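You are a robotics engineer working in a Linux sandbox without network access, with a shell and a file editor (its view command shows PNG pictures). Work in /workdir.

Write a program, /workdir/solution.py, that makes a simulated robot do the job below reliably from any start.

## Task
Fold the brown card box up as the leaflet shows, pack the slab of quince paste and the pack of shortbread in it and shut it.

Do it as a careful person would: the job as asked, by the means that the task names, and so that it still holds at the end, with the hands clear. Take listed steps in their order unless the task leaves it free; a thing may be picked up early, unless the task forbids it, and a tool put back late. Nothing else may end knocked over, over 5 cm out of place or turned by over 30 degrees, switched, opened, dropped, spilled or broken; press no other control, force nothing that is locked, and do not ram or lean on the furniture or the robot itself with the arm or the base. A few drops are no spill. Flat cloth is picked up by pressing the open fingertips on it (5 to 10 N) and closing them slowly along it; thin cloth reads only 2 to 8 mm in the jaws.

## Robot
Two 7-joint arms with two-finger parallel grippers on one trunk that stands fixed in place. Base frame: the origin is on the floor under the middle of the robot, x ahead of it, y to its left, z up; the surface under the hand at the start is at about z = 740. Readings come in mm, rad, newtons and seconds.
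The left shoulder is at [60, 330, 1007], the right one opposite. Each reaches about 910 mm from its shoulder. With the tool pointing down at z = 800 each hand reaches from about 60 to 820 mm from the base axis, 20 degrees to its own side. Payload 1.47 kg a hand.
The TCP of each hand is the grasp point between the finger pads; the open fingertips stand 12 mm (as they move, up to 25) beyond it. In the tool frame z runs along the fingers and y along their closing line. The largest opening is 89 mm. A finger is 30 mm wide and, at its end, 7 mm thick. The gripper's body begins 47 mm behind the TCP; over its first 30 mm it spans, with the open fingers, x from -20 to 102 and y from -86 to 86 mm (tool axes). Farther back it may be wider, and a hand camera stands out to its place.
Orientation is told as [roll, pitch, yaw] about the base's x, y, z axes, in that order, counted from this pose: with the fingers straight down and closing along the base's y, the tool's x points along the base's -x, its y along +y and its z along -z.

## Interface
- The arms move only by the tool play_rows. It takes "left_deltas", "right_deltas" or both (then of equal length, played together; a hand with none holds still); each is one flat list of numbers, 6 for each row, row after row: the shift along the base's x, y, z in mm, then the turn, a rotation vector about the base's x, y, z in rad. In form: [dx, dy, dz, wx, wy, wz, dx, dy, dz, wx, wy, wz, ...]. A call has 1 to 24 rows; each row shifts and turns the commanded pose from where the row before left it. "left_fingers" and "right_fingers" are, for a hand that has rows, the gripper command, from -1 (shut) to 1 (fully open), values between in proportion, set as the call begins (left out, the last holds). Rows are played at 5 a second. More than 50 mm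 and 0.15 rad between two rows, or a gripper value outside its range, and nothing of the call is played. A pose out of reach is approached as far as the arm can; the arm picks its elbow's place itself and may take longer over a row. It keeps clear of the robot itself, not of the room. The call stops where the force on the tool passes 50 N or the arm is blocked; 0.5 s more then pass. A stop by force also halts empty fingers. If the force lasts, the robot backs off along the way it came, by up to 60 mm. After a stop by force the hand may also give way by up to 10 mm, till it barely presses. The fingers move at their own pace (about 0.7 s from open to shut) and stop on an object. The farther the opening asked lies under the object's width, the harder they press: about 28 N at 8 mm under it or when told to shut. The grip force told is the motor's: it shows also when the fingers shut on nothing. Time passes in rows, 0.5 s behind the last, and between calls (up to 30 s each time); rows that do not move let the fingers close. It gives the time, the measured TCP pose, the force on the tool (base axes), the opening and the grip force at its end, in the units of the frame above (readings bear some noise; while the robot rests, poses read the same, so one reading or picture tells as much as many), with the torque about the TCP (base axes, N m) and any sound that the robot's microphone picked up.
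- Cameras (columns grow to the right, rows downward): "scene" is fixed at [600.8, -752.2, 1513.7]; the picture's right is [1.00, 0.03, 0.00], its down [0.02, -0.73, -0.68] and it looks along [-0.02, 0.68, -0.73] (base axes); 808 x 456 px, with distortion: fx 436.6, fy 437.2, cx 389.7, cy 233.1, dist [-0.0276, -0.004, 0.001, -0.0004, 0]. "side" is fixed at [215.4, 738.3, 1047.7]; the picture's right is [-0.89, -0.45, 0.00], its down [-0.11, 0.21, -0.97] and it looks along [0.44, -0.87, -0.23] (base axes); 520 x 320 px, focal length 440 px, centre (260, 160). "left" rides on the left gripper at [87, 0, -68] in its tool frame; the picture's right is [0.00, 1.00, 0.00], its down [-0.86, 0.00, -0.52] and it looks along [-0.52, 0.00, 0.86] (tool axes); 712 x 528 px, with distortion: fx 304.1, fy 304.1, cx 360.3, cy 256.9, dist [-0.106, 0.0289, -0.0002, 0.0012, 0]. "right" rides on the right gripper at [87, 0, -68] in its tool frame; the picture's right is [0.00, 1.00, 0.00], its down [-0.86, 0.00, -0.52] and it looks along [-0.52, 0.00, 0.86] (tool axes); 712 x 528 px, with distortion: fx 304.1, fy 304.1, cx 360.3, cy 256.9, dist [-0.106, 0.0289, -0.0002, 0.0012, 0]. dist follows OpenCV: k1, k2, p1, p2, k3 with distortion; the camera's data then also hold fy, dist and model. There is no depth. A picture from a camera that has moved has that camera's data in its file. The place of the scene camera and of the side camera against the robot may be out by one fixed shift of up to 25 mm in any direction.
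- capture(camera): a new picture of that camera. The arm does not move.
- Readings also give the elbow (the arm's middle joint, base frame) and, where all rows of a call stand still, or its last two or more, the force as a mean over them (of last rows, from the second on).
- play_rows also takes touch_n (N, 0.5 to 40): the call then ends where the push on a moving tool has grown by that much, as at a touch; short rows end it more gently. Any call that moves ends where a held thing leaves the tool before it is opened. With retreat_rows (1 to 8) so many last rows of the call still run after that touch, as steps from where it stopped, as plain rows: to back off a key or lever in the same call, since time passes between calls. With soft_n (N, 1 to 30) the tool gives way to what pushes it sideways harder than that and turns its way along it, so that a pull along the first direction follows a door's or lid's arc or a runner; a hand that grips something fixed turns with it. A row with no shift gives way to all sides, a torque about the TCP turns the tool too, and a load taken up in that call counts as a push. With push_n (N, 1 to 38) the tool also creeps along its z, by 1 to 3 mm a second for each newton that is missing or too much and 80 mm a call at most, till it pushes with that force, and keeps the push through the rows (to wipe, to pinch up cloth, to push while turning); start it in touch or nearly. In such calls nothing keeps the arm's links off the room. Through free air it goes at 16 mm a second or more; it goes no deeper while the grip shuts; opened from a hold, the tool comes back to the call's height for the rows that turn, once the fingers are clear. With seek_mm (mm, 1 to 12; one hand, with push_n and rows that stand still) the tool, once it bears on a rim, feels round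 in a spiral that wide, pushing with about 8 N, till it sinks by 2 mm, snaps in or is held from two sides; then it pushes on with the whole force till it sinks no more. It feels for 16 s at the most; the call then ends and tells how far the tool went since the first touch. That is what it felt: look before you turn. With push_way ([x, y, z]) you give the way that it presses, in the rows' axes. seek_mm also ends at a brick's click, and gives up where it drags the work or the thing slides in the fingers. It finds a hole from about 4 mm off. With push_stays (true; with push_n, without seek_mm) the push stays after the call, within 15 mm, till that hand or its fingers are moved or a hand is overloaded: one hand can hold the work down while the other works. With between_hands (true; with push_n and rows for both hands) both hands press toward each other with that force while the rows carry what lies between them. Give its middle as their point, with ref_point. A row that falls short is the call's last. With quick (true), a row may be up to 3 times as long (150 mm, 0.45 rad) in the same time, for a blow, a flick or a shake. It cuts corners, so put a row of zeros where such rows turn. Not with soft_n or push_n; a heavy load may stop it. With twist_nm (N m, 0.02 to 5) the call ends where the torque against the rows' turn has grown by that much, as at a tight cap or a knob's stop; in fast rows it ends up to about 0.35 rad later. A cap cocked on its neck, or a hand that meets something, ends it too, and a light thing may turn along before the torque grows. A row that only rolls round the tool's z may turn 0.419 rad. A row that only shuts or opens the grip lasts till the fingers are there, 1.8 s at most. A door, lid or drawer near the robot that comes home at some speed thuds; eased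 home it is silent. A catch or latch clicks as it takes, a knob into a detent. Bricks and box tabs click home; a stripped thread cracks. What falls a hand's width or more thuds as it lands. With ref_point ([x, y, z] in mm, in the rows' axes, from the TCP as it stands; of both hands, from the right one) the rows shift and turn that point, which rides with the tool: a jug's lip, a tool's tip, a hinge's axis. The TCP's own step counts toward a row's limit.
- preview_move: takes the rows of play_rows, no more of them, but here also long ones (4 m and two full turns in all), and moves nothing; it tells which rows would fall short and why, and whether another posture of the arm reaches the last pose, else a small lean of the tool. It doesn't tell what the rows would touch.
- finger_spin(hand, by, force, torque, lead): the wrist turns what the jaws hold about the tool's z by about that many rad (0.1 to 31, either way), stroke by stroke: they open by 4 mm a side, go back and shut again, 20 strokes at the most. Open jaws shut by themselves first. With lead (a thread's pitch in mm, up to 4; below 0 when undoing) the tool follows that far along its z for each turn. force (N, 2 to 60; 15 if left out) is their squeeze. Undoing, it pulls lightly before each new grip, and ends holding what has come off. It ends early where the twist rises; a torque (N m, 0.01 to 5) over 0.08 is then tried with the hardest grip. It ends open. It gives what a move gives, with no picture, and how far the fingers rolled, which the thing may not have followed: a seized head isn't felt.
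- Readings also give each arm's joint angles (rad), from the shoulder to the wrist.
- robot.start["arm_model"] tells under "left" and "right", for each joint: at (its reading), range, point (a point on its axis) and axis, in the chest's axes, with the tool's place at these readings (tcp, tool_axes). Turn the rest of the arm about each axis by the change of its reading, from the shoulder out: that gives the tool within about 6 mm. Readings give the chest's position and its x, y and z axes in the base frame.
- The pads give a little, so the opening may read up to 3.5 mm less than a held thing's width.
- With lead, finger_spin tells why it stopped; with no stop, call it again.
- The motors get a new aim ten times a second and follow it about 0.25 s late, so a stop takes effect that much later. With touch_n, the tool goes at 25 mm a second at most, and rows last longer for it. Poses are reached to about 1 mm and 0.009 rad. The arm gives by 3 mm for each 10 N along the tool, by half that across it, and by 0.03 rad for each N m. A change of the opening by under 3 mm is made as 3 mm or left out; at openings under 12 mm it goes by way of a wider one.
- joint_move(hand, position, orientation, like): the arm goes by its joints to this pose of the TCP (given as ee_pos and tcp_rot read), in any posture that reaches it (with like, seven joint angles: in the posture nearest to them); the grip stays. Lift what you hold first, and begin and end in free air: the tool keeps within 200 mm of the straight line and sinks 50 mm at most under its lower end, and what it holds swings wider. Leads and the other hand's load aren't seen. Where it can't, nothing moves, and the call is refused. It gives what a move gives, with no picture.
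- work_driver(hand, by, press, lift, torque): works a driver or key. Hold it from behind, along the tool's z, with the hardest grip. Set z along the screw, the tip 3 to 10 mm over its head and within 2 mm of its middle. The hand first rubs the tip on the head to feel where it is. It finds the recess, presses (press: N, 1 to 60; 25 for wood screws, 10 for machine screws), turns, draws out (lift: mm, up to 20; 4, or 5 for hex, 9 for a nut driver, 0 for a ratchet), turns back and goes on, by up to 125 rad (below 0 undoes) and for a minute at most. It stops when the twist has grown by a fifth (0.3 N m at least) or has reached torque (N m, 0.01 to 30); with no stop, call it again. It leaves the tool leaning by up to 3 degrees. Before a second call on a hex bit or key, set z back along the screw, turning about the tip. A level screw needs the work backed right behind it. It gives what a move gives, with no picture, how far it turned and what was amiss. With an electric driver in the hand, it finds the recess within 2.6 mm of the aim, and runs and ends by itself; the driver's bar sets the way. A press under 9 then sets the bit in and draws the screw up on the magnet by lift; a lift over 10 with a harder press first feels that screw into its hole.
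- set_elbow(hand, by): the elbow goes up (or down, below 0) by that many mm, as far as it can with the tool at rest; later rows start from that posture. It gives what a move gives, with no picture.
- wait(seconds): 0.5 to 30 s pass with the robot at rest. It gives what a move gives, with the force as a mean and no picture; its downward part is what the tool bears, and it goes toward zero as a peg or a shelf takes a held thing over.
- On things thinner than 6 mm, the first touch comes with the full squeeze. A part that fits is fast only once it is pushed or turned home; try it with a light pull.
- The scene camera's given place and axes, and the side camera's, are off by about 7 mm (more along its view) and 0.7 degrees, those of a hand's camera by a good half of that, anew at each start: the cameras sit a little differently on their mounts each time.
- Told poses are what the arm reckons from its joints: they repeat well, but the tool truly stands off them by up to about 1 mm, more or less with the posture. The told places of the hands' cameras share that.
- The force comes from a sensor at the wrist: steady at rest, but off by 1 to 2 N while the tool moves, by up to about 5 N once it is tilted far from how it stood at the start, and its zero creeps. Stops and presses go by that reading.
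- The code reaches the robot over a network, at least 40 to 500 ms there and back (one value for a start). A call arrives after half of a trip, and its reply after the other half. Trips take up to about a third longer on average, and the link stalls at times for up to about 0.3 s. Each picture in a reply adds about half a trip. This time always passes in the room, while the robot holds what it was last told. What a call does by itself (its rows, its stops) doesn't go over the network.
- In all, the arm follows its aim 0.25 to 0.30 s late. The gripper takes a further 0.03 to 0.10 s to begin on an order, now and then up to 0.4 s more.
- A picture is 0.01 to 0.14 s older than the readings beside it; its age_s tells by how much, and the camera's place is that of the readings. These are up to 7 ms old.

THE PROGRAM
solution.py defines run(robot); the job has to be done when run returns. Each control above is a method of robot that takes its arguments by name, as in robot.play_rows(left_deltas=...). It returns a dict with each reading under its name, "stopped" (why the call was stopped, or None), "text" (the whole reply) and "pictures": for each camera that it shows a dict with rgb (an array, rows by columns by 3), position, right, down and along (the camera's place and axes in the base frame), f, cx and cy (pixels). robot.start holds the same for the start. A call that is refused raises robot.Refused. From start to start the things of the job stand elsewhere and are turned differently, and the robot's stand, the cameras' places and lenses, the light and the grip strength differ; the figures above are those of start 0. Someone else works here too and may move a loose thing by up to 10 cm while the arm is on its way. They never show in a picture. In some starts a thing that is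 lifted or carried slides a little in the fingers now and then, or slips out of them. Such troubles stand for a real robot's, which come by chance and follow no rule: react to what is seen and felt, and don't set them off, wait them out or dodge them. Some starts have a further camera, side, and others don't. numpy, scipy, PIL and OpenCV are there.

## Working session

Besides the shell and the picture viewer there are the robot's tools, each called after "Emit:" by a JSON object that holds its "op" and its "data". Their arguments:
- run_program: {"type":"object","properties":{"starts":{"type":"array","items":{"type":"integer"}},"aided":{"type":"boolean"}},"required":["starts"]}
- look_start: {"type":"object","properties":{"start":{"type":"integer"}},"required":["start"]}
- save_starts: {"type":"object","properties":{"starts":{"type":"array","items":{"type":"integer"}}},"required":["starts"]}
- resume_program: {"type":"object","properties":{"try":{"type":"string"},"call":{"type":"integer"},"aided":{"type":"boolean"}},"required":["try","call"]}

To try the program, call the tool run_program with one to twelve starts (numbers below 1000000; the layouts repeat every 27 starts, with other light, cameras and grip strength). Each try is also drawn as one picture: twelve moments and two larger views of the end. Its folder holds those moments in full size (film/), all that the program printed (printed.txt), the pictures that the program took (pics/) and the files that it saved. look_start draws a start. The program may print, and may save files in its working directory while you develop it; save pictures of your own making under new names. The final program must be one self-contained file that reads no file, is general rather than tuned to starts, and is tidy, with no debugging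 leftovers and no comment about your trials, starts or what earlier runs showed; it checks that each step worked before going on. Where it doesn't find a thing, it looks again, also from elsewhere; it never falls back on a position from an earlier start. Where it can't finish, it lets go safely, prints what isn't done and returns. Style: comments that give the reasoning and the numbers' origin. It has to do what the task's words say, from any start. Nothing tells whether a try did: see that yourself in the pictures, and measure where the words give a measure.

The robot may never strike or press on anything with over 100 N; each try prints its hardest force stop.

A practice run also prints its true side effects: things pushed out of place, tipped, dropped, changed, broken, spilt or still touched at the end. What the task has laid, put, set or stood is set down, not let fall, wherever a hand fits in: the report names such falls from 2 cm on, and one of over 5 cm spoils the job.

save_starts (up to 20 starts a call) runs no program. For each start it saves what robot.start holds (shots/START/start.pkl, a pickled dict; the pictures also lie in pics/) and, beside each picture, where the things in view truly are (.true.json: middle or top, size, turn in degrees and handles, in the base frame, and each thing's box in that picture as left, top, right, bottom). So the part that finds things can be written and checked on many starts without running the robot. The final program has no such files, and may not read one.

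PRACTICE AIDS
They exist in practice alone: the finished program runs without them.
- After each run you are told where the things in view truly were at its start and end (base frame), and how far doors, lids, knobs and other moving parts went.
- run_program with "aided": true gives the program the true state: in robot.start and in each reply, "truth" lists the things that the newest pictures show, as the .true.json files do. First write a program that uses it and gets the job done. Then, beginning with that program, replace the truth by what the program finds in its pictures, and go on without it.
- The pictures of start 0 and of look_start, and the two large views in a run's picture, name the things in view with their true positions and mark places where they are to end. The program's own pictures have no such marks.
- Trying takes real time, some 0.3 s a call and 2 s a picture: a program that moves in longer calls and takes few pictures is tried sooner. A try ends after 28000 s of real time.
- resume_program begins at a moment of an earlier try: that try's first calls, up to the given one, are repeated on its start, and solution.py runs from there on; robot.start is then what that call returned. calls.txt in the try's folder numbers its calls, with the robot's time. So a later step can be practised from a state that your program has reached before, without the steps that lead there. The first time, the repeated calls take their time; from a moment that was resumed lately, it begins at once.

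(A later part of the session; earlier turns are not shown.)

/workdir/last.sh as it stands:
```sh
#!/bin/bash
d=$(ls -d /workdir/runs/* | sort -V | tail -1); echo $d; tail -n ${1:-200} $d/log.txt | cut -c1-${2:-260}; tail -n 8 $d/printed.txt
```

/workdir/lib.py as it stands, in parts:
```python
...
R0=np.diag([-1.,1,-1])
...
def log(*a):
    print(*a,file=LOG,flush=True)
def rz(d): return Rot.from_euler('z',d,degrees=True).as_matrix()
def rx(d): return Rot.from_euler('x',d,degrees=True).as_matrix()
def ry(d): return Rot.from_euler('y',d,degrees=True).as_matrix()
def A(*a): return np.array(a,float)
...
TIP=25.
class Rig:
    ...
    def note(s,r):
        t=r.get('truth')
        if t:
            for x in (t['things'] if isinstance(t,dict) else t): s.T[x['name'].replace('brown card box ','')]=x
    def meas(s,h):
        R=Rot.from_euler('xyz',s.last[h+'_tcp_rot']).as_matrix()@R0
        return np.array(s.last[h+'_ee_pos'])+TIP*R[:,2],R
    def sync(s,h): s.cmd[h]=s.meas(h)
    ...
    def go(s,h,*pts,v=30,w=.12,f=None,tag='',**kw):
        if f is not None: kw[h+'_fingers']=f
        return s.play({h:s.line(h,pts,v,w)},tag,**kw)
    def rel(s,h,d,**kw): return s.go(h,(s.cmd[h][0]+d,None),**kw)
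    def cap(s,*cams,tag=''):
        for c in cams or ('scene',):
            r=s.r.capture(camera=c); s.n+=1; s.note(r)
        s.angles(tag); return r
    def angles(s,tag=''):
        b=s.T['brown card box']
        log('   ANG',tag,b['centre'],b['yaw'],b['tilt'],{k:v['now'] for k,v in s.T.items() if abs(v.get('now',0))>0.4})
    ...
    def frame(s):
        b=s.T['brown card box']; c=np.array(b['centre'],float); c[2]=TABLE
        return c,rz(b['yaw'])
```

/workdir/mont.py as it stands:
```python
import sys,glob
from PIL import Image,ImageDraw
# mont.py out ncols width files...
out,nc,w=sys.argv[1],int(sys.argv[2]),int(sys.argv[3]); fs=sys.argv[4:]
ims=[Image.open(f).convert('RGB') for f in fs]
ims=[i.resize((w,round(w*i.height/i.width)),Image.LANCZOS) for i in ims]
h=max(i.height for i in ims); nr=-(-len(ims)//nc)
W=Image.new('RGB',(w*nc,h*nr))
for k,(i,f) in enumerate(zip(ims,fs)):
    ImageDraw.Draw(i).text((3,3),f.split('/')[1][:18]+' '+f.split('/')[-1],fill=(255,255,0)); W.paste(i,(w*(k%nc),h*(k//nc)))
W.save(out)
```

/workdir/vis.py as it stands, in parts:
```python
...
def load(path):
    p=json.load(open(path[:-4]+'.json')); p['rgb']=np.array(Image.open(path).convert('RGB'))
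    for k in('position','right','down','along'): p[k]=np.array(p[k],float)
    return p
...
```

View /workdir/pics/m.png

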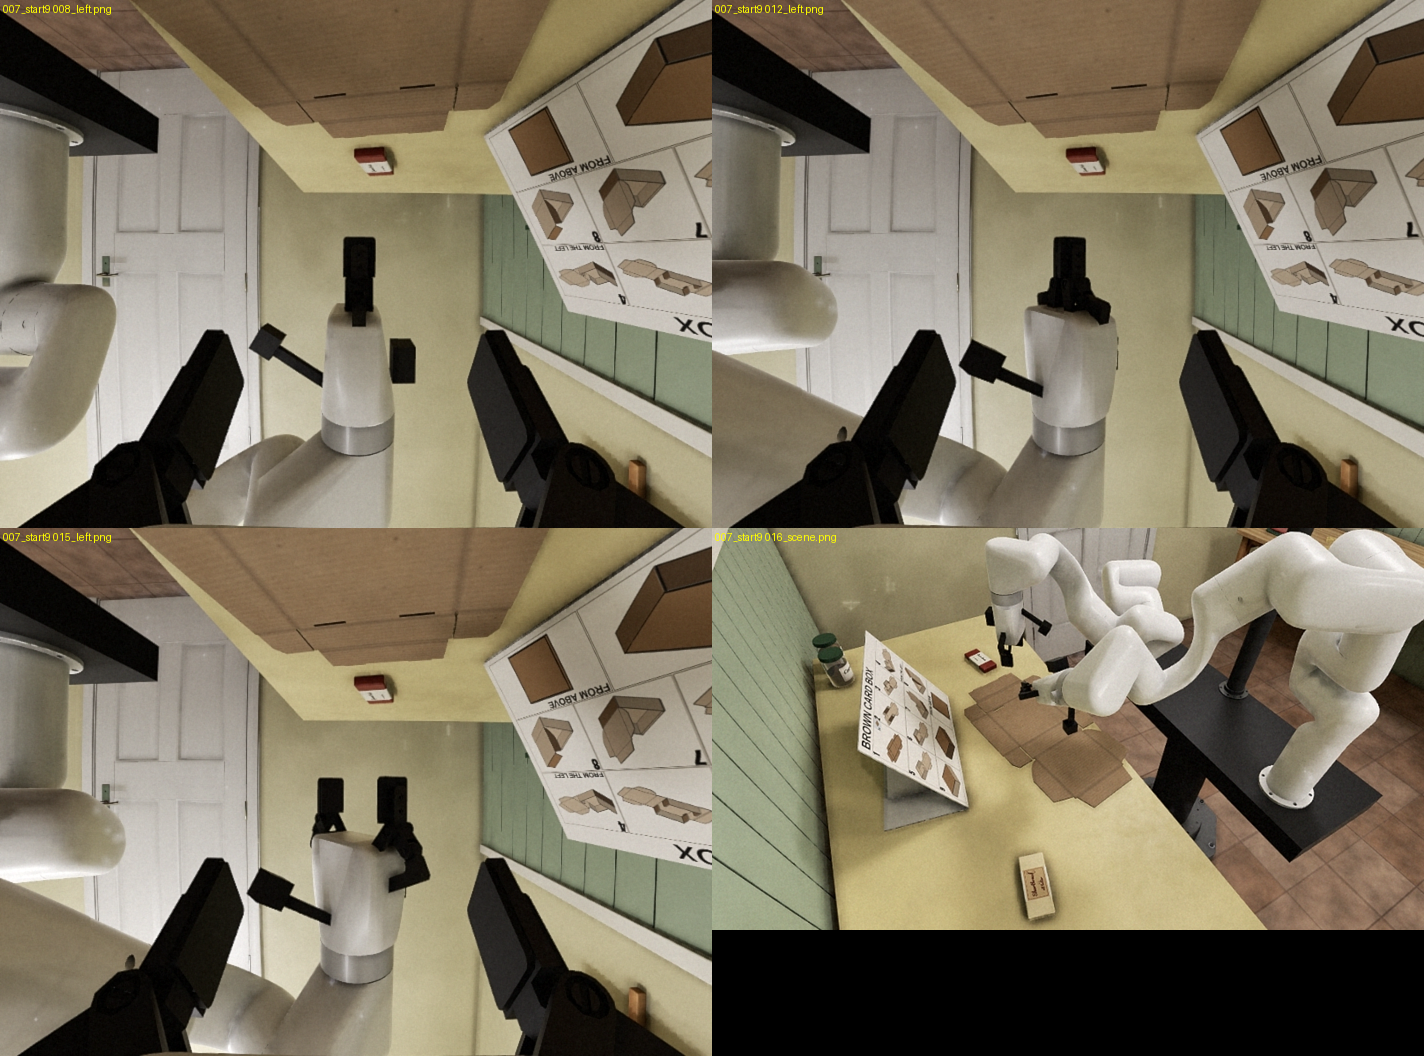

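```bash
cd /workdir; python3 -c "
import pickle,numpy as np
np.set_printoptions(precision=2,suppress=True,linewidth=200)
for s in range(27):
    d=pickle.load(open(f'shots/{s}/start.pkl','rb'));m=d['arm_model']
    print(s,np.array(d['left_joint angles']),np.array(d['right_joint angles']),np.array(d['left_tcp_rot']),np.array(d['right_tcp_rot']),m['left']['axis'][0][2],m['right']['axis'][0][2],m['left']['point'][0],m['right']['point'][0])
"
```

```text
0 [ 0.01  0.22  0.3   1.75 -0.07  1.18 -2.81] [-1.12  0.57  1.56  1.8  -0.58  1.37 -2.58] [0. 0. 0.] [0. 0. 0.] -1.0 1.0 [60.0, 330.0, 0.0] [60.0, -330.0, 0.0]
1 [ 2.12 -0.57 -1.71  1.78 -0.58  1.32 -2.59] [-0.96  0.72  1.45  1.7  -0.72  1.39 -2.53] [0. 0. 0.] [0. 0. 0.] -1.0 1.0 [60.0, 330.0, 0.0] [60.0, -330.0, 0.0]
2 [-0.93 -0.27  0.14  2.03  0.04  1.38  2.34] [-0.64  0.13 -0.1   1.73  0.01  1.29  2.4 ] [0. 0. 0.] [ 0.  0. -0.] -1.0 1.0 [60.0, 330.0, 0.0] [60.0, -330.0, 0.0]
3 [ 0.69 -0.16 -0.22  2.16 -0.04  1.14 -2.65] [ 1.45 -0.39 -0.87  2.06 -0.3   1.35 -2.45] [0. 0. 0.] [0. 0. 0.] -1.0 1.0 [60.0, 330.0, 0.0] [60.0, -330.0, 0.0]
4 [ 0.47  0.11  0.2   1.73 -0.02  1.3  -2.46] [-1.26 -0.42  0.68  2.1   0.27  1.38  2.48] [0. 0. 0.] [0. 0. 0.] -1.0 1.0 [60.0, 330.0, 0.0] [60.0, -330.0, 0.0]
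5 [ 0.57 -0.15  0.13  1.92  0.02  1.38 -2.45] [-0.61 -0.28 -0.3   1.99 -0.08  1.42  2.25] [0. 0. 0.] [0. 0. 0.] -1.0 1.0 [60.0, 330.0, 0.0] [60.0, -330.0, 0.0]
6 [-0.42  0.13 -0.23  1.73  0.03  1.28  2.48] [-0.56 -0.27 -0.26  1.98 -0.07  1.42  2.34] [0. 0. 0.] [0. 0. 0.] -1.0 1.0 [60.0, 330.0, 0.0] [60.0, -330.0, 0.0]
7 [ 0.49 -0.02  0.07  2.02  0.    1.15 -2.58] [-0.84 -0.27 -0.04  2.12 -0.01  1.29  2.27] [ 0.  0. -0.] [0. 0. 0.] -1.0 1.0 [60.0, 330.0, 0.0] [60.0, -330.0, 0.0]
8 [ 0.7  -0.23 -0.24  2.05 -0.05  1.31 -2.66] [ 1.5  -0.38 -0.89  1.98 -0.3   1.41 -2.44] [0. 0. 0.] [ 0. -0. -0.] -1.0 1.0 [60.0, 330.0, 0.0] [60.0, -330.0, 0.0]
9 [ 0.36  0.07  0.27  1.94 -0.02  1.14 -2.51] [-1.3  -0.34  0.92  2.16  0.28  1.21  2.62] [ 0.    0.   -0.01] [0.   0.   0.01] -1.0 1.0 [60.0, 330.0, 0.0] [60.0, -330.0, 0.0]
10 [ 0.51  0.    0.08  1.87  0.    1.27 -2.56] [-1.13 -0.68  0.78  2.11  0.46  1.56  2.65] [0. 0. 0.] [-0.  0.  0.] -1.0 1.0 [60.0, 330.0, 0.0] [60.0, -330.0, 0.0]
11 [ 0.71 -0.13 -0.2   2.04 -0.03  1.23 -2.62] [-0.97 -0.27  0.13  2.05  0.04  1.36  2.29] [0. 0. 0.] [0. 0. 0.] -1.0 1.0 [60.0, 330.0, 0.0] [60.0, -330.0, 0.0]
12 [ 1.45 -0.56 -1.11  2.22 -0.53  1.25 -2.54] [-0.84 -0.27  0.16  2.04  0.04  1.37  2.44] [0. 0. 0.] [0. 0. 0.] -1.0 1.0 [60.0, 330.0, 0.0] [60.0, -330.0, 0.0]
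13 [ 1.32 -0.41 -0.81  2.2  -0.31  1.25 -2.48] [-0.85 -0.27  0.16  2.02  0.04  1.39  2.44] [0. 0. 0.] [0. 0. 0.] -1.0 1.0 [60.0, 330.0, 0.0] [60.0, -330.0, 0.0]
14 [ 2.1  -0.76 -1.55  1.81 -0.78  1.42 -2.43] [ 0.87 -0.29 -0.21  2.06 -0.06  1.37 -2.46] [0. 0. 0.] [-0.  0.  0.] -1.0 1.0 [60.0, 330.0, 0.0] [60.0, -330.0, 0.0]
15 [-0.42  0.29  0.7   1.69 -0.19  1.24 -2.81] [-0.94 -0.27  0.14  2.05  0.04  1.36  2.33] [0. 0. 0.] [0. 0. 0.] -1.0 1.0 [60.0, 330.0, 0.0] [60.0, -330.0, 0.0]
16 [ 0.5   0.    0.08  1.93 -0.    1.21 -2.56] [-0.17 -0.38 -0.76  2.13 -0.27  1.3   2.32] [ 0. -0.  0.] [ 0.  0. -0.] -1.0 1.0 [60.0, 330.0, 0.0] [60.0, -330.0, 0.0]
17 [ 0.49 -0.05  0.05  2.02  0.    1.17 -2.6 ] [ 1.37 -0.61 -0.81  2.17 -0.43  1.44 -2.41] [0. 0. 0.] [ 0. -0. -0.] -1.0 1.0 [60.0, 330.0, 0.0] [60.0, -330.0, 0.0]
18 [-0.15  0.29  0.48  1.68 -0.14  1.21 -2.77] [-0.82 -0.27 -0.11  2.01 -0.03  1.4   2.22] [0. 0. 0.] [-0.  0.  0.] -1.0 1.0 [60.0, 330.0, 0.0] [60.0, -330.0, 0.0]
19 [ 1.07 -0.42 -0.39  2.09 -0.16  1.45 -2.42] [ 0.81 -0.15 -0.3   1.94 -0.05  1.35 -2.62] [0. 0. 0.] [0. 0. 0.] -1.0 1.0 [60.0, 330.0, 0.0] [60.0, -330.0, 0.0]
20 [ 0.3   0.37  0.37  1.4  -0.13  1.4  -2.47] [-1.13 -0.43  0.72  2.01  0.28  1.47  2.65] [0. 0. 0.] [0. 0. 0.] -1.0 1.0 [60.0, 330.0, 0.0] [60.0, -330.0, 0.0]
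21 [ 0.92 -0.18 -0.41  1.99 -0.07  1.32 -2.6 ] [ 1.3  -0.75 -0.72  2.15 -0.47  1.6  -2.43] [0. 0. 0.] [ 0.   -0.01  0.  ] -1.0 1.0 [60.0, 330.0, 0.0] [60.0, -330.0, 0.0]
22 [ 0.68 -0.28 -0.26  2.15 -0.07  1.27 -2.68] [ 1.4  -0.56 -0.8   2.07 -0.39  1.49 -2.43] [-0.  0.  0.] [-0. -0.  0.] -1.0 1.0 [60.0, 330.0, 0.0] [60.0, -330.0, 0.0]
23 [ 1.25 -0.54 -0.85  2.15 -0.41  1.38 -2.59] [ 1.48 -0.42 -0.88  2.02 -0.33  1.41 -2.44] [ 0. -0.  0.] [ 0. -0.  0.] -1.0 1.0 [60.0, 330.0, 0.0] [60.0, -330.0, 0.0]
24 [ 0.47  0.01  0.11  1.96  0.    1.18 -2.56] [ 1.09 -0.65 -0.86  2.17 -0.48  1.45 -2.73] [0. 0. 0.] [ 0. -0.  0.] -1.0 1.0 [60.0, 330.0, 0.0] [60.0, -330.0, 0.0]
25 [ 0.11  0.19 -0.72  1.83  0.14  1.18  2.48] [ 1.15 -0.43 -0.94  2.04 -0.35  1.38 -2.81] [-0. -0.  0.] [-0.  0.  0.] -1.0 1.0 [60.0, 330.0, 0.0] [60.0, -330.0, 0.0]
26 [ 0.53  0.17  0.2   1.58 -0.04  1.39 -2.41] [-0.38 -0.33 -0.6   2.1  -0.19  1.32  2.23] [0. 0. 0.] [0. 0. 0.] -1.0 1.0 [60.0, 330.0, 0.0] [60.0, -330.0, 0.0]
```

```bash
cd /workdir; cat > kin.py <<'E'
# --- kinematics: xArm7 at zero angles (right arm; the left one is its mirror image in y)
AX=np.array([[0,0,1],[0,1,0],[0,0,1],[0,-1,0],[0,0,-1],[0,1,0],[0,0,-1]],float)
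PT=np.array([[0,0,0],[0,0,0],[0,0,293],[52.5,0,293],[130,0,-49.5],[130,0,-49.5],[206,0,-146.5]],float)
TCP0=A(206,0,-296.3); TOOL0=np.diag([1.,-1,-1])
QLO=A(-3.054,-2.024,-3.054,-.052,-3.054,-1.658,-3.054); QHI=A(3.054,2.059,3.054,3.159,3.054,3.106,3.054)
SH=A(60,-330,1007); MIR=np.diag([1.,-1,1])
def rodr(a,t):
    K=np.array([[0,-a[2],a[1]],[a[2],0,-a[0]],[-a[1],a[0],0]]); return np.eye(3)+np.sin(t)*K+(1-np.cos(t))*K@K
def fk(q):
    R=np.eye(3);p=SH.copy();ax=[];pt=[]
    for a,o,t in zip(AX,PT,q):
        ax.append(R@a);pt.append(R@o+p);Q=rodr(a,t);p=p+R@(o-Q@o);R=R@Q
    return R@TCP0+p,R@TOOL0,np.array(ax),np.array(pt)
def canon(h,p,R): return (p,R) if h=='right' else (MIR@p,MIR@R@MIR)
def ik(h,p,R,q0,pref=None,it=60):
    p,R=canon(h,p,R); q=np.array(q0,float); pref=q.copy() if pref is None else pref
    for i in range(it):
        x,Q,ax,pt=fk(q); e=np.r_[(p-x)/300,Rot.from_matrix(R@Q.T).as_rotvec()]
        J=np.vstack([np.cross(ax,x-pt).T/300,ax.T]); Ji=J.T@np.linalg.inv(J@J.T+(1e-4+.05*e@e)*np.eye(6))
        d=Ji@e+(.15 if i<it-15 else 0)*(np.eye(7)-Ji@J)@(pref-q)
        q=np.clip(q+d*min(1,.4/max(1e-9,abs(d).max())),QLO+.03,QHI-.03)
    return q,np.linalg.norm(e)*300
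E
cat lib.py kin.py > /tmp/lk.py; cd /tmp; python3 -c "
from lk import *
import pickle
for s in (0,2,9):
  d=pickle.load(open(f'/workdir/shots/{s}/start.pkl','rb'))
  for h in('left','right'):
    x,Q,ax,pt=fk(d['arm_model'][h]['at']); x,Q=canon(h,x,Q); print(h,x-d[h+'_ee_pos'],np.round(Q-R0,2).max(),canon(h,pt[3],Q)[0]-d[h+'_elbow'])
"
cd /workdir; cat > exp.py <<'E'
def jm(g,h,p,R,j7=0,pref=None):
    pref=A(0,0.2,0.3,1.6,0,1.3,j7) if pref is None else pref
    tcp=p-TIP*R[:,2]
    q,e=ik(h,tcp,R,pref,pref)
    r=g.last=g.r.joint_move(hand=h,position=[float(x) for x in tcp],orientation=[float(x) for x in Rot.from_matrix(R@R0.T).as_euler('xyz')],like=[float(x) for x in q]); g.n+=1
    g.cmd[h]=(p,R); log(g.n,'jm',h,np.round(q,2).tolist(),round(e,1),r[h+'_joint angles'],g.meas(h)[0]-p,r['stopped'])
def run(robot):
    g=Rig(robot); c,B=g.frame()
    W=lambda u,v,z: c+B@A(u,v,z)
    g.go('right',(A(560,-330,1040),R0))
    g.go('left',(A(500,-60,1040),R0))
    g.cap('right','left')
    RL=B@rx(-25)@rz(90)@R0
    g.go('left',(W(-20,60,120),RL),f=1)
    g.go('left',(W(-20,60,4),RL))
    g.go('left',(W(-20,60,-15),RL),touch_n=3,v=2,tag='touch')
    g.go('left',*[g.cmd['left']]*10,push_n=25,push_way=[0,0,-1],push_stays=True); g.sync('left')
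    RR=B@ry(-4)@rz(-90)@R0
    jm(g,'right',W(104,-30,120),RR,-1)
    g.go('right',(W(104,-30,8),RR),f=1)
    g.go('right',(W(104,-30,-25),RR),touch_n=3,v=1,tag='touch')
    g.rel('right',A(0,0,1)); 
    g.cap('right','side')
E
cat lib.py kin.py exp.py > solution.py
```

```text
left [ 78.5 -14.  163.1] 0.33 [ 0.5 -0.2 -0.4]
right [ 95.6 -81.8 177.6] 0.36 [-0.5 -0.7  0. ]
left [ 25.5   2.4 434.1] 0.58 [ 0.1 -0.1  0.3]
right [ 46.3 -40.1 143.4] 0.23 [-0.3  0.5 -0.1]
left [ 90.9 -57.5 361.5] 0.54 [ 0.2 -0.3 -0.3]
right [ 71.2 131.1 551.9] 0.88 [-0.6 -0.1  0.1]
```

Emit:
{"op": "run_program", "data": {"starts": [9], "aided": true}}

```text
start 9: the program ran to its end; ended at 27 s after 14 calls; force stops 0; side effects: treat box is still touched; picture: runs/008_start9/film.png
truly, at the start (base frame, mm): brown card box middle [517.0, -196.0, 741.0], turned 12.0 degrees; slab of quince paste middle [549.0, -515.0, 748.0], turned 104.0 degrees; brown card box inside top [516.0, -195.0, 743.0], turned 12.0 degrees; pack of shortbread middle [706.0, 264.0, 748.0], turned -105.0 degrees; brown card box lid middle [469.0, 22.0, 741.0], turned to 0.0 degrees (shut 90.0, open 0.0); brown card box lid flap middle [447.0, 124.0, 741.0], turned to 0.0 degrees (shut 90.0, open 0.0); brown card box left lid wing middle [368.0, 3.0, 741.0], turned to 0.0 degrees (shut 90.0, open 0.0); brown card box right lid wing middle [570.0, 47.0, 741.0], turned to 0.0 degrees (shut 90.0, open 0.0); brown card box back wall middle [492.0, -85.0, 741.0], turned to -0.0 degrees (shut 90.0, open 0.0); brown card box left front ear middle [429.0, -331.0, 741.0], turned to -0.0 degrees (shut 90.0, open 0.0); brown card box inner wall middle [554.0, -368.0, 741.0], turned to -0.0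 degrees (shut 90.0, open 0.0); brown card box wall top middle [547.0, -338.0, 741.0], turned to -0.0 degrees (shut 90.0, open 0.0); brown card box left back ear middle [381.0, -110.0, 741.0], turned to 0.0 degrees (shut 90.0, open 0.0); brown card box right back ear middle [604.0, -62.0, 741.0], turned to 0.0 degrees (shut 90.0, open 0.0); brown card box front wall middle [541.0, -308.0, 741.0], turned to -0.0 degrees (shut 90.0, open 0.0); brown card box left side middle [405.0, -221.0, 741.0], turned to -0.0 degrees (shut 90.0, open 0.0)
truly, at the end (base frame, mm): brown card box middle [519.0, -200.0, 741.0], turned 12.0 degrees; slab of quince paste middle [549.0, -515.0, 748.0], turned 104.0 degrees; brown card box inside top [519.0, -198.0, 743.0], turned 12.0 degrees; pack of shortbread middle [706.0, 264.0, 748.0], turned -105.0 degrees; brown card box right side middle [631.0, -176.0, 742.0], turned to 0.1 degrees (shut 90.0, open 0.0); brown card box back wall middle [495.0, -88.0, 742.0], turned to 0.2 degrees (shut 90.0, open 0.0); brown card box right front ear middle [654.0, -286.0, 742.0], turned to -0.0 degrees (shut 90.0, open 0.0); brown card box left back ear middle [384.0, -114.0, 742.0], turned to 0.1 degrees (shut 90.0, open 0.0); brown card box left side middle [407.0, -224.0, 742.0], turned to 0.1 degrees (shut 90.0, open 0.0); brown card box front wall middle [543.0, -311.0, 742.0], turned to 0.0 degrees (shut 90.0, open 0.0); brown card box right back ear middle [607.0, -66.0, 742.0], turned to 0.1 degrees (shut 90.0, open 0.0); brown card box lid middle [472.0, 19.0, 742.0], turned to -0.2 degrees (shut 90.0, open 0.0); brown card box wall top middle [550.0, -342.0, 742.0], turned to -0.0 degrees (shut 90.0, open 0.0); brown card box left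 lid wing middle [370.0, 0.0, 742.0], turned to 0.0 degrees (shut 90.0, open 0.0); brown card box inner wall middle [556.0, -371.0, 742.0], turned to -0.0 degrees (shut 90.0, open 0.0); brown card box right lid wing middle [572.0, 44.0, 742.0], turned to -0.0 degrees (shut 90.0, open 0.0)
truly, parts that move: brown card box lid turns from 90 (shut) to 0 (open) degrees: 0 at the start, -0.2 to 0 on the way, -0.2 at the end; brown card box lid flap turns from 90 (shut) to 0 (open) degrees: 0 at the start, 0 to 0 on the way, 0 at the end; brown card box left lid wing turns from 90 (shut) to 0 (open) degrees: 0 at the start, 0 to 0 on the way, 0 at the end; brown card box right lid wing turns from 90 (shut) to 0 (open) degrees: 0 at the start, 0 to 0 on the way, -0 at the end; brown card box back wall turns from 90 (shut) to 0 (open) degrees: -0 at the start, -0 to 0.2 on the way, 0.2 at the end; brown card box left front ear turns from 90 (shut) to 0 (open) degrees: -0 at the start, -0 to -0 on the way, -0 at the end; brown card box inner wall turns from 90 (shut) to 0 (open) degrees: -0 at the start, -0 to -0 on the way, -0 at the end; brown card box wall top turns from 90 (shut) to 0 (open) degrees: -0 at the start, -0 to -0 on the way, -0 at the end
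```

```bash
cd /workdir; ./last.sh; d=$(ls -d runs/* | tail -1); python3 mont.py pics/m.png 2 712 $(ls $d/pics/*.png | tail -2)
```

```text
/workdir/runs/008_start9
1  r tip[ 560.  -329.9 1039.9] e[-0.   0.1 -0.1] F[ 0.2  0.7 -0.3] w88.8  | 517 -196 741 y12 t0 
2  l tip[ 500.2  -60.2 1039.5] e[ 0.2 -0.2 -0.5] F[0.7 0.3 0.4] w88.8  
   ANG  [517.0, -196.0, 741.0] 12.0 0 {}
5  l tip[ 484.8 -142.   860.1] e[-0.1 -0.5  0.1] F[ 0.   0.3 -0.1] w88.8  
6  l tip[ 484.6 -142.1  743.7] e[-0.3 -0.7 -0.3] F[0.2 0.  0.2] w88.8  
7 touch l tip[ 484.9 -141.8  737.3] e[-0.  -0.4 12.3] F[0.2 0.  1. ] w88.8 STOP row 6 (left hand): the force on the tool changed by as much as was as | 517 -197 741 y12 t0 
8  l tip[ 486.7 -144.1  736.7] e[ 1.7 -2.2 -0.6] F[-4.9  5.7 23.1] w89.2  | 518 -199 741 y12 t0 
9 jm right [-0.06, 0.4, 0.32, 1.35, -0.16, 0.9, -1.45] 0.0 [-0.403, 0.494, 0.728, 1.78, -0.401, 0.948, -1.297] [-1.   0.6  0.2] None
10  (lF[-4.3  5.3 23.9]) r tip[ 625.8 -204.4  749. ] e[ 0.8 -0.6  1. ] F[ 0.2  0.2 -0.1] w88.8  | 519 -199 741 y12 t0 
11 touch (lF[-4.4  5.  23.6]) r tip[ 625.4 -204.4  733.9] e[ 0.5 -0.6  9.9] F[0.1 0.2 0.6] w88.8 STOP row 18 (right hand): the force on the tool changed by as much as was  | 519 -200 741 y12 t0 
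12  (lF[-4.2  4.7 23.6]) r tip[ 625.3 -204.4  734.3] e[-0.2  0.  -0.6] F[0.1 0.4 0.4] w88.8  
   ANG  [519.0, -200.0, 741.0] 12.0 0 {}
```

```bash
cd /tmp; python3 -c "
from lk import *
import pickle
for s in (0,2,9):
 for h in ('left','right'):
  m=pickle.load(open(f'/workdir/shots/{s}/start.pkl','rb'))['arm_model'][h]
  R=np.eye(3);p=np.zeros(3);ax=[];pt=[]
  for a,o,t in zip(np.array(m['axis']),np.array(m['point']),-np.array(m['at'])):
    a=a/np.linalg.norm(a);ax.append(R@a);pt.append(R@o+p);Q=rodr(a,t);p=p+R@(o-Q@o);R=R@Q
  if s==0: print(h,np.round(ax,2).tolist())
  print(np.round(pt[2:],1).tolist(),R@m['tcp']+p,np.round(R@np.array(m['tool_axes']).T,2).tolist())
"
```

```text
left [[0.0, 0.0, -1.0], [-0.0, 1.0, 0.0], [0.0, -0.0, -1.0], [0.0, 1.0, -0.0], [0.0, -0.0, -1.0], [-0.0, 1.0, -0.0], [-0.0, -0.0, -1.0]]
[[60.0, 330.0, 293.0], [112.5, 330.0, 293.0], [34.9, 330.0, 635.5], [34.9, 330.0, 635.5], [-41.0, 330.1, 732.6]] [-41.1 330.1 882.4] [[-1.0, 0.0, 0.0], [-0.0, -1.0, 0.0], [0.0, 0.0, 1.0]]
right [[0.0, 0.0, 1.0], [0.0, 1.0, 0.0], [-0.0, 0.0, 1.0], [0.0, 1.0, -0.0], [-0.0, 0.0, 1.0], [0.0, 1.0, -0.0], [-0.0, 0.0, 1.0]]
[[60.0, -330.0, 293.0], [112.5, -330.0, 292.9], [34.9, -330.0, 635.4], [34.9, -330.0, 635.4], [-41.1, -329.9, 732.5]] [ -41.2 -329.9  882.2] [[-1.0, -0.0, -0.0], [0.0, -1.0, 0.0], [-0.0, 0.0, 1.0]]
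[[60.0, 330.0, 293.0], [112.5, 330.0, 293.0], [35.1, 330.0, 635.6], [35.1, 330.0, 635.6], [-40.8, 330.0, 732.6]] [-40.7 329.9 882.4] [[-1.0, 0.0, 0.0], [-0.0, -1.0, 0.0], [0.0, 0.0, 1.0]]
[[60.0, -330.0, 293.0], [112.5, -330.0, 293.0], [35.1, -330.0, 635.5], [35.1, -330.0, 635.5], [-40.9, -330.0, 732.5]] [ -40.9 -330.1  882.3] [[-1.0, 0.0, 0.0], [-0.0, -1.0, 0.0], [0.0, 0.0, 1.0]]
[[60.1, 330.0, 293.0], [112.5, 330.0, 293.0], [35.1, 330.0, 635.6], [35.1, 330.0, 635.6], [-40.9, 330.1, 732.7]] [-40.9 330.1 882.5] [[-1.0, 0.0, 0.0], [-0.0, -1.0, 0.0], [0.0, 0.0, 1.0]]
[[60.0, -330.0, 293.0], [112.4, -330.0, 293.0], [34.9, -330.0, 635.5], [34.9, -330.0, 635.5], [-41.1, -329.9, 732.5]] [ -41.1 -329.8  882.3] [[-1.0, -0.0, 0.0], [0.0, -1.0, -0.0], [0.0, -0.0, 1.0]]
```

```bash
cd /workdir; python3 - <<'E'
s=open('kin.py').read()
i=s.index('AX=');j=s.index('QLO=')
s=s[:i]+'''AX=np.array([[0,0,1],[0,1,0],[0,0,1],[0,1,0],[0,0,1],[0,1,0],[0,0,1]],float)
PT=np.array([[0,0,0],[0,0,0],[0,0,293],[52.5,0,293],[-25,0,635.5],[-25,0,635.5],[-101,0,732.5]],float)
TCP0=A(-101,0,882.3); TOOL0=np.diag([-1.,-1,1])
'''+s[j:]
s+='''def jm(g,h,p,R,j7=0,pref=None):
    pref=A(0,0.2,0.3,1.6,0,1.3,j7) if pref is None else pref
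    tcp=p-TIP*R[:,2]
    q,e=ik(h,tcp,R,pref,pref)
    r=g.last=g.r.joint_move(hand=h,position=[float(x) for x in tcp],orientation=[float(x) for x in Rot.from_matrix(R@R0.T).as_euler('xyz')],like=[float(x) for x in q]); g.n+=1
    g.cmd[h]=(p,R); log(g.n,'jm',h,np.round(q,2).tolist(),round(e,1),r[h+'_joint angles'],g.meas(h)[0]-p,r['stopped'])
'''
open('kin.py','w').write(s)
E
cat lib.py kin.py > /tmp/lk.py; cd /tmp; python3 -c "
from lk import *
import pickle
for s in (0,2,9):
  d=pickle.load(open(f'/workdir/shots/{s}/start.pkl','rb'))
  for h in('left','right'):
    x,Q,ax,pt=fk(d['arm_model'][h]['at']); x,Q=canon(h,x,Q); print(h,x-d[h+'_ee_pos'],np.round(Q-R0,2).max(),canon(h,pt[3],Q)[0]-d[h+'_elbow'])
"
cd /workdir; cat > exp.py <<'E'
def run(robot):
    g=Rig(robot); c,B=g.frame()
    W=lambda u,v,z: c+B@A(u,v,z)
    RR=B@ry(5)@rz(-90)@R0
    g.go('right',(W(104,-10,10),None),(W(104,-10,4),RR))
    g.go('right',(W(104,-10,-25),RR),touch_n=3,v=1,tag='touch')
    g.rel('right',A(0,0,.7)); 
    g.rel('right',B@A(-20,0,0),touch_n=3,v=1,tag='edge')
    p0=g.cmd['right'][0]+B@A(-3,0,0)
    g.go('right',(p0,None),(p0+B@A(-2,0,4),None),(p0+B@A(-4,0,12),None),v=2,tag='lift')
    for a in (20,30,45):
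        t=np.radians(a)
        g.go('right',(p0+B@A(-4-55*(1-np.cos(t)),0,55*np.sin(t)),None),v=2,tag=f'a{a}')
    g.cap('right')
    g.rel('right',B@A(20,0,0))
    g.rel('right',B@A(0,0,0))
E
cat lib.py kin.py exp.py > solution.py
```

```text
left [ 0.1 -0.2  0. ] -0.0 [ 0.5 -0.2 -0.4]
right [-0.  -0.3  0.2] 0.0 [-0.5 -0.7  0. ]
left [ 0.3 -0.2  0. ] 0.0 [ 0.1 -0.1  0.3]
right [-0.4 -0.   0.2] 0.0 [-0.3  0.5 -0.1]
left [ 0.1 -0.2  0.2] 0.0 [ 0.2 -0.3 -0.3]
right [-0.3 -0.2  0.1] -0.0 [-0.6 -0.1  0.1]
```

Emit:
{"op": "resume_program", "data": {"try": "008_start9", "call": 10, "aided": true}}

```text
start 9: the program ran to its end; ended at 40 s after 11 calls; force stops 0; side effects: treat box is still touched; picture: runs/009_start9/film.png
truly, at the start (base frame, mm): brown card box middle [517.0, -196.0, 741.0], turned 12.0 degrees; slab of quince paste middle [549.0, -515.0, 748.0], turned 104.0 degrees; brown card box inside top [516.0, -195.0, 743.0], turned 12.0 degrees; pack of shortbread middle [706.0, 264.0, 748.0], turned -105.0 degrees; brown card box lid middle [469.0, 22.0, 741.0], turned to 0.0 degrees (shut 90.0, open 0.0); brown card box lid flap middle [447.0, 124.0, 741.0], turned to 0.0 degrees (shut 90.0, open 0.0); brown card box left lid wing middle [368.0, 3.0, 741.0], turned to 0.0 degrees (shut 90.0, open 0.0); brown card box right lid wing middle [570.0, 47.0, 741.0], turned to 0.0 degrees (shut 90.0, open 0.0); brown card box back wall middle [492.0, -85.0, 741.0], turned to -0.0 degrees (shut 90.0, open 0.0); brown card box left front ear middle [429.0, -331.0, 741.0], turned to -0.0 degrees (shut 90.0, open 0.0); brown card box inner wall middle [554.0, -368.0, 741.0], turned to -0.0 degrees (shut 90.0, open 0.0);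 brown card box wall top middle [547.0, -338.0, 741.0], turned to -0.0 degrees (shut 90.0, open 0.0); brown card box left back ear middle [381.0, -110.0, 741.0], turned to 0.0 degrees (shut 90.0, open 0.0); brown card box right back ear middle [604.0, -62.0, 741.0], turned to 0.0 degrees (shut 90.0, open 0.0); brown card box front wall middle [541.0, -308.0, 741.0], turned to -0.0 degrees (shut 90.0, open 0.0); brown card box left side middle [405.0, -221.0, 741.0], turned to -0.0 degrees (shut 90.0, open 0.0)
truly, at the end (base frame, mm): brown card box middle [518.0, -201.0, 741.0], turned 12.0 degrees; slab of quince paste middle [549.0, -515.0, 748.0], turned 104.0 degrees; brown card box inside top [518.0, -200.0, 743.0], turned 12.0 degrees; pack of shortbread middle [706.0, 264.0, 748.0], turned -105.0 degrees; brown card box right side middle [629.0, -179.0, 748.0], turned to 14.3 degrees (shut 90.0, open 0.0); brown card box back wall middle [495.0, -89.0, 742.0], turned to 0.2 degrees (shut 90.0, open 0.0); brown card box left back ear middle [384.0, -114.0, 742.0], turned to 0.2 degrees (shut 90.0, open 0.0); brown card box right front ear middle [652.0, -289.0, 748.0], turned to -0.0 degrees (shut 90.0, open 0.0); brown card box left side middle [406.0, -224.0, 742.0], turned to 0.1 degrees (shut 90.0, open 0.0); brown card box right back ear middle [607.0, -68.0, 748.0], turned to 0.1 degrees (shut 90.0, open 0.0); brown card box front wall middle [541.0, -313.0, 742.0], turned to 0.0 degrees (shut 90.0, open 0.0); brown card box lid middle [474.0, 18.0, 742.0], turned to -0.2 degrees (shut 90.0, open 0.0); brown card box wall top middle [547.0, -343.0, 742.0], turned to -0.0 degrees (shut 90.0, open 0.0); brown card box left lid wing middle [372.0, 0.0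, 742.0], turned to 0.0 degrees (shut 90.0, open 0.0); brown card box right lid wing middle [574.0, 42.0, 742.0], turned to -0.0 degrees (shut 90.0, open 0.0); brown card box inner wall middle [553.0, -373.0, 742.0], turned to -0.0 degrees (shut 90.0, open 0.0)
truly, parts that move: brown card box lid turns from 90 (shut) to 0 (open) degrees: 0 at the start, -0.2 to 0 on the way, -0.2 at the end; brown card box lid flap turns from 90 (shut) to 0 (open) degrees: 0 at the start, 0 to 0 on the way, 0 at the end; brown card box left lid wing turns from 90 (shut) to 0 (open) degrees: 0 at the start, 0 to 0 on the way, 0 at the end; brown card box right lid wing turns from 90 (shut) to 0 (open) degrees: 0 at the start, 0 to 0 on the way, -0 at the end; brown card box back wall turns from 90 (shut) to 0 (open) degrees: -0 at the start, -0 to 0.2 on the way, 0.2 at the end; brown card box left front ear turns from 90 (shut) to 0 (open) degrees: -0 at the start, -0 to -0 on the way, -0 at the end; brown card box inner wall turns from 90 (shut) to 0 (open) degrees: -0 at the start, -0 to -0 on the way, -0 at the end; brown card box wall top turns from 90 (shut) to 0 (open) degrees: -0 at the start, -0 to -0 on the way, -0 at the end
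```

```bash
cd /workdir; ./last.sh
```

```text
/workdir/runs/009_start9
1  (lF[-4.3  4.6 23.7]) r tip[ 621.8 -186.9  743.1] e[-1.   0.3 -0.9] F[0.6 0.5 0. ] w88.8  | 519 -199 741 y12 t0 
2 touch (lF[-4.   4.7 23.6]) r tip[ 622.9 -186.7  731.5] e[ 0.1  0.5 11.5] F[0.  0.2 0.2] w88.8 STOP row 16 (right hand): the force on the tool changed by as much as was  | 519 -200 741 y12 t0 
3  (lF[-4.3  4.7 23.7]) r tip[ 622.  -187.6  731.6] e[-0.8 -0.9 -0.6] F[-0.1  0.5  0.2] w88.8  
4 edge (lF[-4.3  4.8 23.8]) r tip[ 614.2 -188.8  731.5] e[10.9  2.1 -0.7] F[1.  0.1 0.4] w88.8 STOP row 11 (right hand): the force on the tool changed by as much as was  
5 lift (lF[-4.8  4.3 24.9]) r tip[ 611.7 -191.5  744.6] e[ 4.3 -1.2  1.1] F[ 8.6 -0.4 -1.3] w89.2  | 518 -201 741 y12 t0 RS=14
6 a20 (lF[-4.8  4.4 25. ]) r tip[ 609.  -192.1  752.1] e[ 5.  -1.2  1.8] F[ 9.5  0.3 -1. ] w89.2  | 518 -201 741 y12 t0 RS=22
7 a30 (lF[-5.  4. 25.]) r tip[ 604.6 -193.3  760.5] e[ 4.5 -1.6  1.5] F[ 7.9 -0.6 -0.4] w89.2  | 518 -201 741 y11 t0 RS=32
8 a45 (lF[-4.3  3.8 24.6]) r tip[ 590.6 -193.6  770.1] e[-1.   0.  -0.3] F[-0.2  0.7  0. ] w88.8  | 518 -201 741 y11 t0 RS=14
   ANG  [518.0, -201.0, 741.0] 11.0 0 {'right side': 14.3}
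10  (lF[-4.3  3.6 24.4]) r tip[ 610.2 -189.   770. ] e[-0.9  0.4 -0.4] F[ 0.3  0.5 -0.2] w88.8  | 518 -201 741 y12 t0 RS=14
11  (lF[-4.4  3.5 24.4]) r tip[ 610.2 -189.5  769.6] e[-0.9 -0.  -0.8] F[ 0.   0.5 -0.1] w88.8  
```

```bash
cd /workdir; cat > exp.py <<'E'
def run(robot):
    g=Rig(robot); c,B=g.frame(); B=rz(11.5)
    W=lambda u,v,z: c+B@A(u,v,z)
    RR=B@ry(5)@rz(-90)@R0
    off=RR@A(0,-44.5,-13) if (RR@A(0,-1,0))@B[:,0]>0 else RR@A(0,44.5,-13)   # pad tip edge from the closed-tip point
    P=lambda u,z:(W(u,-10,z)-off,RR)
    arc=lambda a,r,dz=0:P(86.6+r*np.cos(np.radians(a))+1.5*np.sin(np.radians(a)),1.5+r*np.sin(np.radians(a))-1.5*np.cos(np.radians(a))+dz)
    g.go('right',P(155,30),P(155,1),v=10)
    g.go('right',*[arc(a,54,-13) for a in range(15,61,5)],v=5,tag='60')
    g.rel('right',A(0,0,0)); g.go('right',P(145,20),v=5);g.rel('right',A(0,0,0))
    for a in (90,110,130,150):
        g.go('right',P(125,25),P(100,40),*[arc(b,42) for b in range(90,a+1,10)],v=5,tag=str(a))
        g.go('right',*[g.cmd['right']]*3)
        g.go('right',*[arc(b,42) for b in range(a,89,-10)],P(100,40),P(135,30),v=8,tag='rel')
        g.note(g.r.wait(seconds=10)); g.angles('10 s')
    g.cap('right')
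E
cat lib.py kin.py exp.py > solution.py
```

```text
(no output)
```

Emit:
{"op": "resume_program", "data": {"try": "009_start9", "call": 21, "aided": true}}

```text
start 9: the program ran to its end; ended at 124 s after 22 calls; force stops 0; side effects: treat box is still touched; picture: runs/010_start9/film.png
truly, at the start (base frame, mm): brown card box middle [517.0, -196.0, 741.0], turned 12.0 degrees; slab of quince paste middle [549.0, -515.0, 748.0], turned 104.0 degrees; brown card box inside top [516.0, -195.0, 743.0], turned 12.0 degrees; pack of shortbread middle [706.0, 264.0, 748.0], turned -105.0 degrees; brown card box lid middle [469.0, 22.0, 741.0], turned to 0.0 degrees (shut 90.0, open 0.0); brown card box lid flap middle [447.0, 124.0, 741.0], turned to 0.0 degrees (shut 90.0, open 0.0); brown card box left lid wing middle [368.0, 3.0, 741.0], turned to 0.0 degrees (shut 90.0, open 0.0); brown card box right lid wing middle [570.0, 47.0, 741.0], turned to 0.0 degrees (shut 90.0, open 0.0); brown card box back wall middle [492.0, -85.0, 741.0], turned to -0.0 degrees (shut 90.0, open 0.0); brown card box left front ear middle [429.0, -331.0, 741.0], turned to -0.0 degrees (shut 90.0, open 0.0); brown card box inner wall middle [554.0, -368.0, 741.0], turned to -0.0 degrees (shut 90.0, open 0.0); brown card box wall top middle [547.0, -338.0, 741.0], turned to -0.0 degrees (shut 90.0, open 0.0); brown card box left back ear middle [381.0, -110.0, 741.0], turned to 0.0 degrees (shut 90.0, open 0.0); brown card box right back ear middle [604.0, -62.0, 741.0], turned to 0.0 degrees (shut 90.0, open 0.0); brown card box front wall middle [541.0, -308.0, 741.0], turned to -0.0 degrees (shut 90.0, open 0.0); brown card box left side middle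 [405.0, -221.0, 741.0], turned to -0.0 degrees (shut 90.0, open 0.0)
truly, at the end (base frame, mm): brown card box middle [518.0, -204.0, 741.0], turned 10.0 degrees; slab of quince paste middle [549.0, -515.0, 748.0], turned 104.0 degrees; brown card box inside top [518.0, -203.0, 743.0], turned 10.0 degrees; pack of shortbread middle [706.0, 264.0, 748.0], turned -105.0 degrees; brown card box right side middle [613.0, -187.0, 767.0], turned to 68.6 degrees (shut 90.0, open 0.0); brown card box back wall middle [498.0, -92.0, 742.0], turned to 0.2 degrees (shut 90.0, open 0.0); brown card box left back ear middle [386.0, -114.0, 742.0], turned to 0.6 degrees (shut 90.0, open 0.0); brown card box right front ear middle [633.0, -298.0, 767.0], turned to -0.0 degrees (shut 90.0, open 0.0); brown card box left side middle [406.0, -225.0, 742.0], turned to 0.2 degrees (shut 90.0, open 0.0); brown card box right back ear middle [593.0, -76.0, 767.0], turned to 0.1 degrees (shut 90.0, open 0.0); brown card box front wall middle [538.0, -317.0, 742.0], turned to -0.0 degrees (shut 90.0, open 0.0); brown card box lid middle [478.0, 15.0, 742.0], turned to -0.2 degrees (shut 90.0, open 0.0); brown card box wall top middle [544.0, -347.0, 742.0], turned to -0.0 degrees (shut 90.0, open 0.0); brown card box left lid wing middle [376.0, 0.0, 742.0], turned to -0.0 degrees (shut 90.0, open 0.0); brown card box inner wall middle [549.0, -377.0, 742.0], turned to -0.0 degrees (shut 90.0, open 0.0); brown card box right lid wing middle [579.0, 37.0, 742.0], turned to -0.0 degrees (shut 90.0, open 0.0)
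truly, parts that move: brown card box lid turns from 90 (shut) to 0 (open) degrees: 0 at the start, -0.4 to 0 on the way, -0.2 at the end; brown card box lid flap turns from 90 (shut) to 0 (open) degrees: 0 at the start, 0 to 0 on the way, 0 at the end; brown card box left lid wing turns from 90 (shut) to 0 (open) degrees: 0 at the start, 0 to 0 on the way, -0 at the end; brown card box right lid wing turns from 90 (shut) to 0 (open) degrees: 0 at the start, 0 to 0 on the way, -0 at the end; brown card box back wall turns from 90 (shut) to 0 (open) degrees: -0 at the start, -0 to 0.5 on the way, 0.2 at the end; brown card box left front ear turns from 90 (shut) to 0 (open) degrees: -0 at the start, -0 to -0 on the way, -0 at the end; brown card box inner wall turns from 90 (shut) to 0 (open) degrees: -0 at the start, -0 to -0 on the way, -0 at the end; brown card box wall top turns from 90 (shut) to 0 (open) degrees: -0 at the start, -0 to -0 on the way, -0 at the end
```

```bash
cd /workdir; ./last.sh; tail -3 runs/009_start9/calls.txt
```

```text
/workdir/runs/010_start9
1  (lF[-4.3  3.4 24.3]) r tip[ 627.1 -188.2  732.2] e[-0.3  0.7  0.3] F[ 0.1  0.4 -0.1] w88.8  | 518 -201 741 y12 t0 RS=14
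2 60 (lF[-4.3  3.3 24.3]) r tip[ 590.1 -196.6  766.7] e[2.1 0.3 1.2] F[ 4.3  0.5 -0.2] w88.8  | 518 -201 741 y12 t0 RS=56
3  (lF[-4.1  3.3 24.2]) r tip[ 590.  -196.6  766.7] e[2.  0.3 1.2] F[ 4.1  0.4 -0.1] w88.8  
4  (lF[-4.1  3.  24. ]) r tip[ 618.  -190.5  750.9] e[ 0.4  0.4 -0. ] F[ 0.1  0.3 -0.3] w88.8  | 518 -201 741 y12 t0 RS=27
5  (lF[-4.1  3.1 24.2]) r tip[ 617.9 -190.5  751. ] e[0.3 0.4 0.1] F[ 0.2  0.4 -0.3] w88.8  
6 90 (lF[-4.   2.8 23.8]) r tip[ 564.2 -201.4  776.3] e[2.5 0.9 1.9] F[3.5 1.3 0.2] w88.8  | 518 -202 741 y11 t0 RS=86
7  (lF[-3.8  2.8 24.1]) r tip[ 564.2 -201.5  776.4] e[2.4 0.8 2. ] F[3.4 1.3 0.5] w88.8  
8 rel (lF[-4.   2.6 23.9]) r tip[ 607.8 -192.1  761.2] e[0.  0.8 0.3] F[-0.3  0.3 -0.4] w88.8  | 518 -202 741 y11 t0 RS=44
   ANG 10 s [518.0, -202.0, 741.0] 11.0 0 {'right side': 44.4}
9 110 (lF[-6.   1.5 23.5]) r tip[ 550.  -205.   773.2] e[2.4 0.1 0.8] F[ 7.9  0.5 -2.3] w88.8  | 518 -203 742 y11 t0 BW=0 LBE=1 RS=105
10  (lF[-6.1  1.3 23.3]) r tip[ 549.7 -205.1  773.1] e[2.1 0.  0.7] F[ 7.4  0.3 -2. ] w88.8  | 518 -203 741 y11 t0 LBE=1 RS=105
11 rel (lF[-4.6  1.  23.3]) r tip[ 607.9 -192.2  760.7] e[ 0.1  0.7 -0.2] F[-0.3  0.4  0.2] w88.8  | 518 -203 741 y11 t0 LBE=1 RS=55
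   ANG 10 s [519.0, -203.0, 741.0] 11.0 0 {'right side': 54.9, 'left back ear': 0.6}
12 130 (lF[-8.6 -0.1 23.6]) r tip[ 543.  -206.6  772.4] e[8.  1.1 6.8] F[15.2  1.5  4.9] w88.8  | 518 -204 741 y10 t0 LBE=1 RS=113
13  (lF[-8.9  0.  24. ]) r tip[ 542.5 -206.8  772.3] e[7.5 1.  6.7] F[15.3  1.5  4.9] w88.8  | 517 -204 741 y10 t0 LBE=1 RS=113
14 rel (lF[-5.  -0.8 24.2]) r tip[ 607.3 -192.   760.7] e[-0.5  0.9 -0.2] F[ 0.   0.4 -0.4] w88.8  | 518 -204 741 y11 t0 LBE=1 RS=62
   ANG 10 s [519.0, -204.0, 741.0] 11.0 0 {'right side': 62.3, 'left back ear': 0.6}
15 150 (lF[-12.   -2.8  23.7]) r tip[ 537.1 -207.8  767.8] e[11.7  1.9 13.1] F[19.3  2.2 14.1] w88.8  | 517 -205 741 y10 t0 LBE=1 RS=122
16  (lF[-11.8  -3.   24. ]) r tip[ 537.  -207.9  767.7] e[11.6  1.8 13. ] F[18.7  1.9 14.4] w88.8  
17 rel (lF[-4.9 -1.7 24.9]) r tip[ 607.5 -192.   761.1] e[-0.2  0.9  0.2] F[-0.1  1.   0.3] w88.8  | 517 -205 741 y10 t0 LBE=1 RS=69
   ANG 10 s [518.0, -204.0, 741.0] 10.0 0 {'right side': 68.6, 'left back ear': 0.6}
   ANG  [518.0, -204.0, 741.0] 10.0 0 {'right side': 68.6, 'left back ear': 0.6}
19 38.1 s capture
20 39.1 s play_rows
21 39.9 s play_rows
```

```bash
cd /workdir; cat > exp.py <<'E'
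def run(robot):
    g=Rig(robot); c,B=g.frame(); B=rz(10.4)
    W=lambda u,v,z: c+B@A(u,v,z)
    RR=B@ry(5)@rz(-90)@R0
    off=RR@A(0,-44.5,-13) if (RR@A(0,-1,0))@B[:,0]>0 else RR@A(0,44.5,-13)   # pad tip edge from the closed-tip point
    g.rel('left',A(0,0,30))
    RL=B@rx(-25)@rz(180)@R0
    g.go('left',(W(-10,70,30),RL),f=-1)
    g.go('left',(W(-10,70,-15),RL),touch_n=3,v=2,tag='touch')
    g.go('left',*[g.cmd['left']]*10,push_n=25,push_way=[0,0,-1],push_stays=True); g.sync('left')
    P=lambda u,z:(W(u,-25,z)-off,RR)
    arc=lambda a,r,dz=0:P(86.6+r*np.cos(np.radians(a))+1.5*np.sin(np.radians(a)),1.5+r*np.sin(np.radians(a))-1.5*np.cos(np.radians(a))+dz)
    for a,t in ((130,0),(130,20),(150,0),(170,0),(180,0)):
        g.go('right',P(125,25),P(100,40),*[arc(b,42) for b in range(90,a+1,10)],v=5,tag=str(a))
        if t: g.note(g.r.wait(seconds=t))
        g.go('right',*[g.cmd['right']]*3)
        g.go('right',*[arc(b,42) for b in range(a,89,-10)],P(100,40),P(135,30),v=8,tag='rel')
    g.note(g.r.wait(seconds=30)); g.angles('30 s')
    g.cap('right')
E
cat lib.py kin.py exp.py > solution.py; tail -1 runs/010_start9/calls.txt
```

```text
43 124.3 s capture
```

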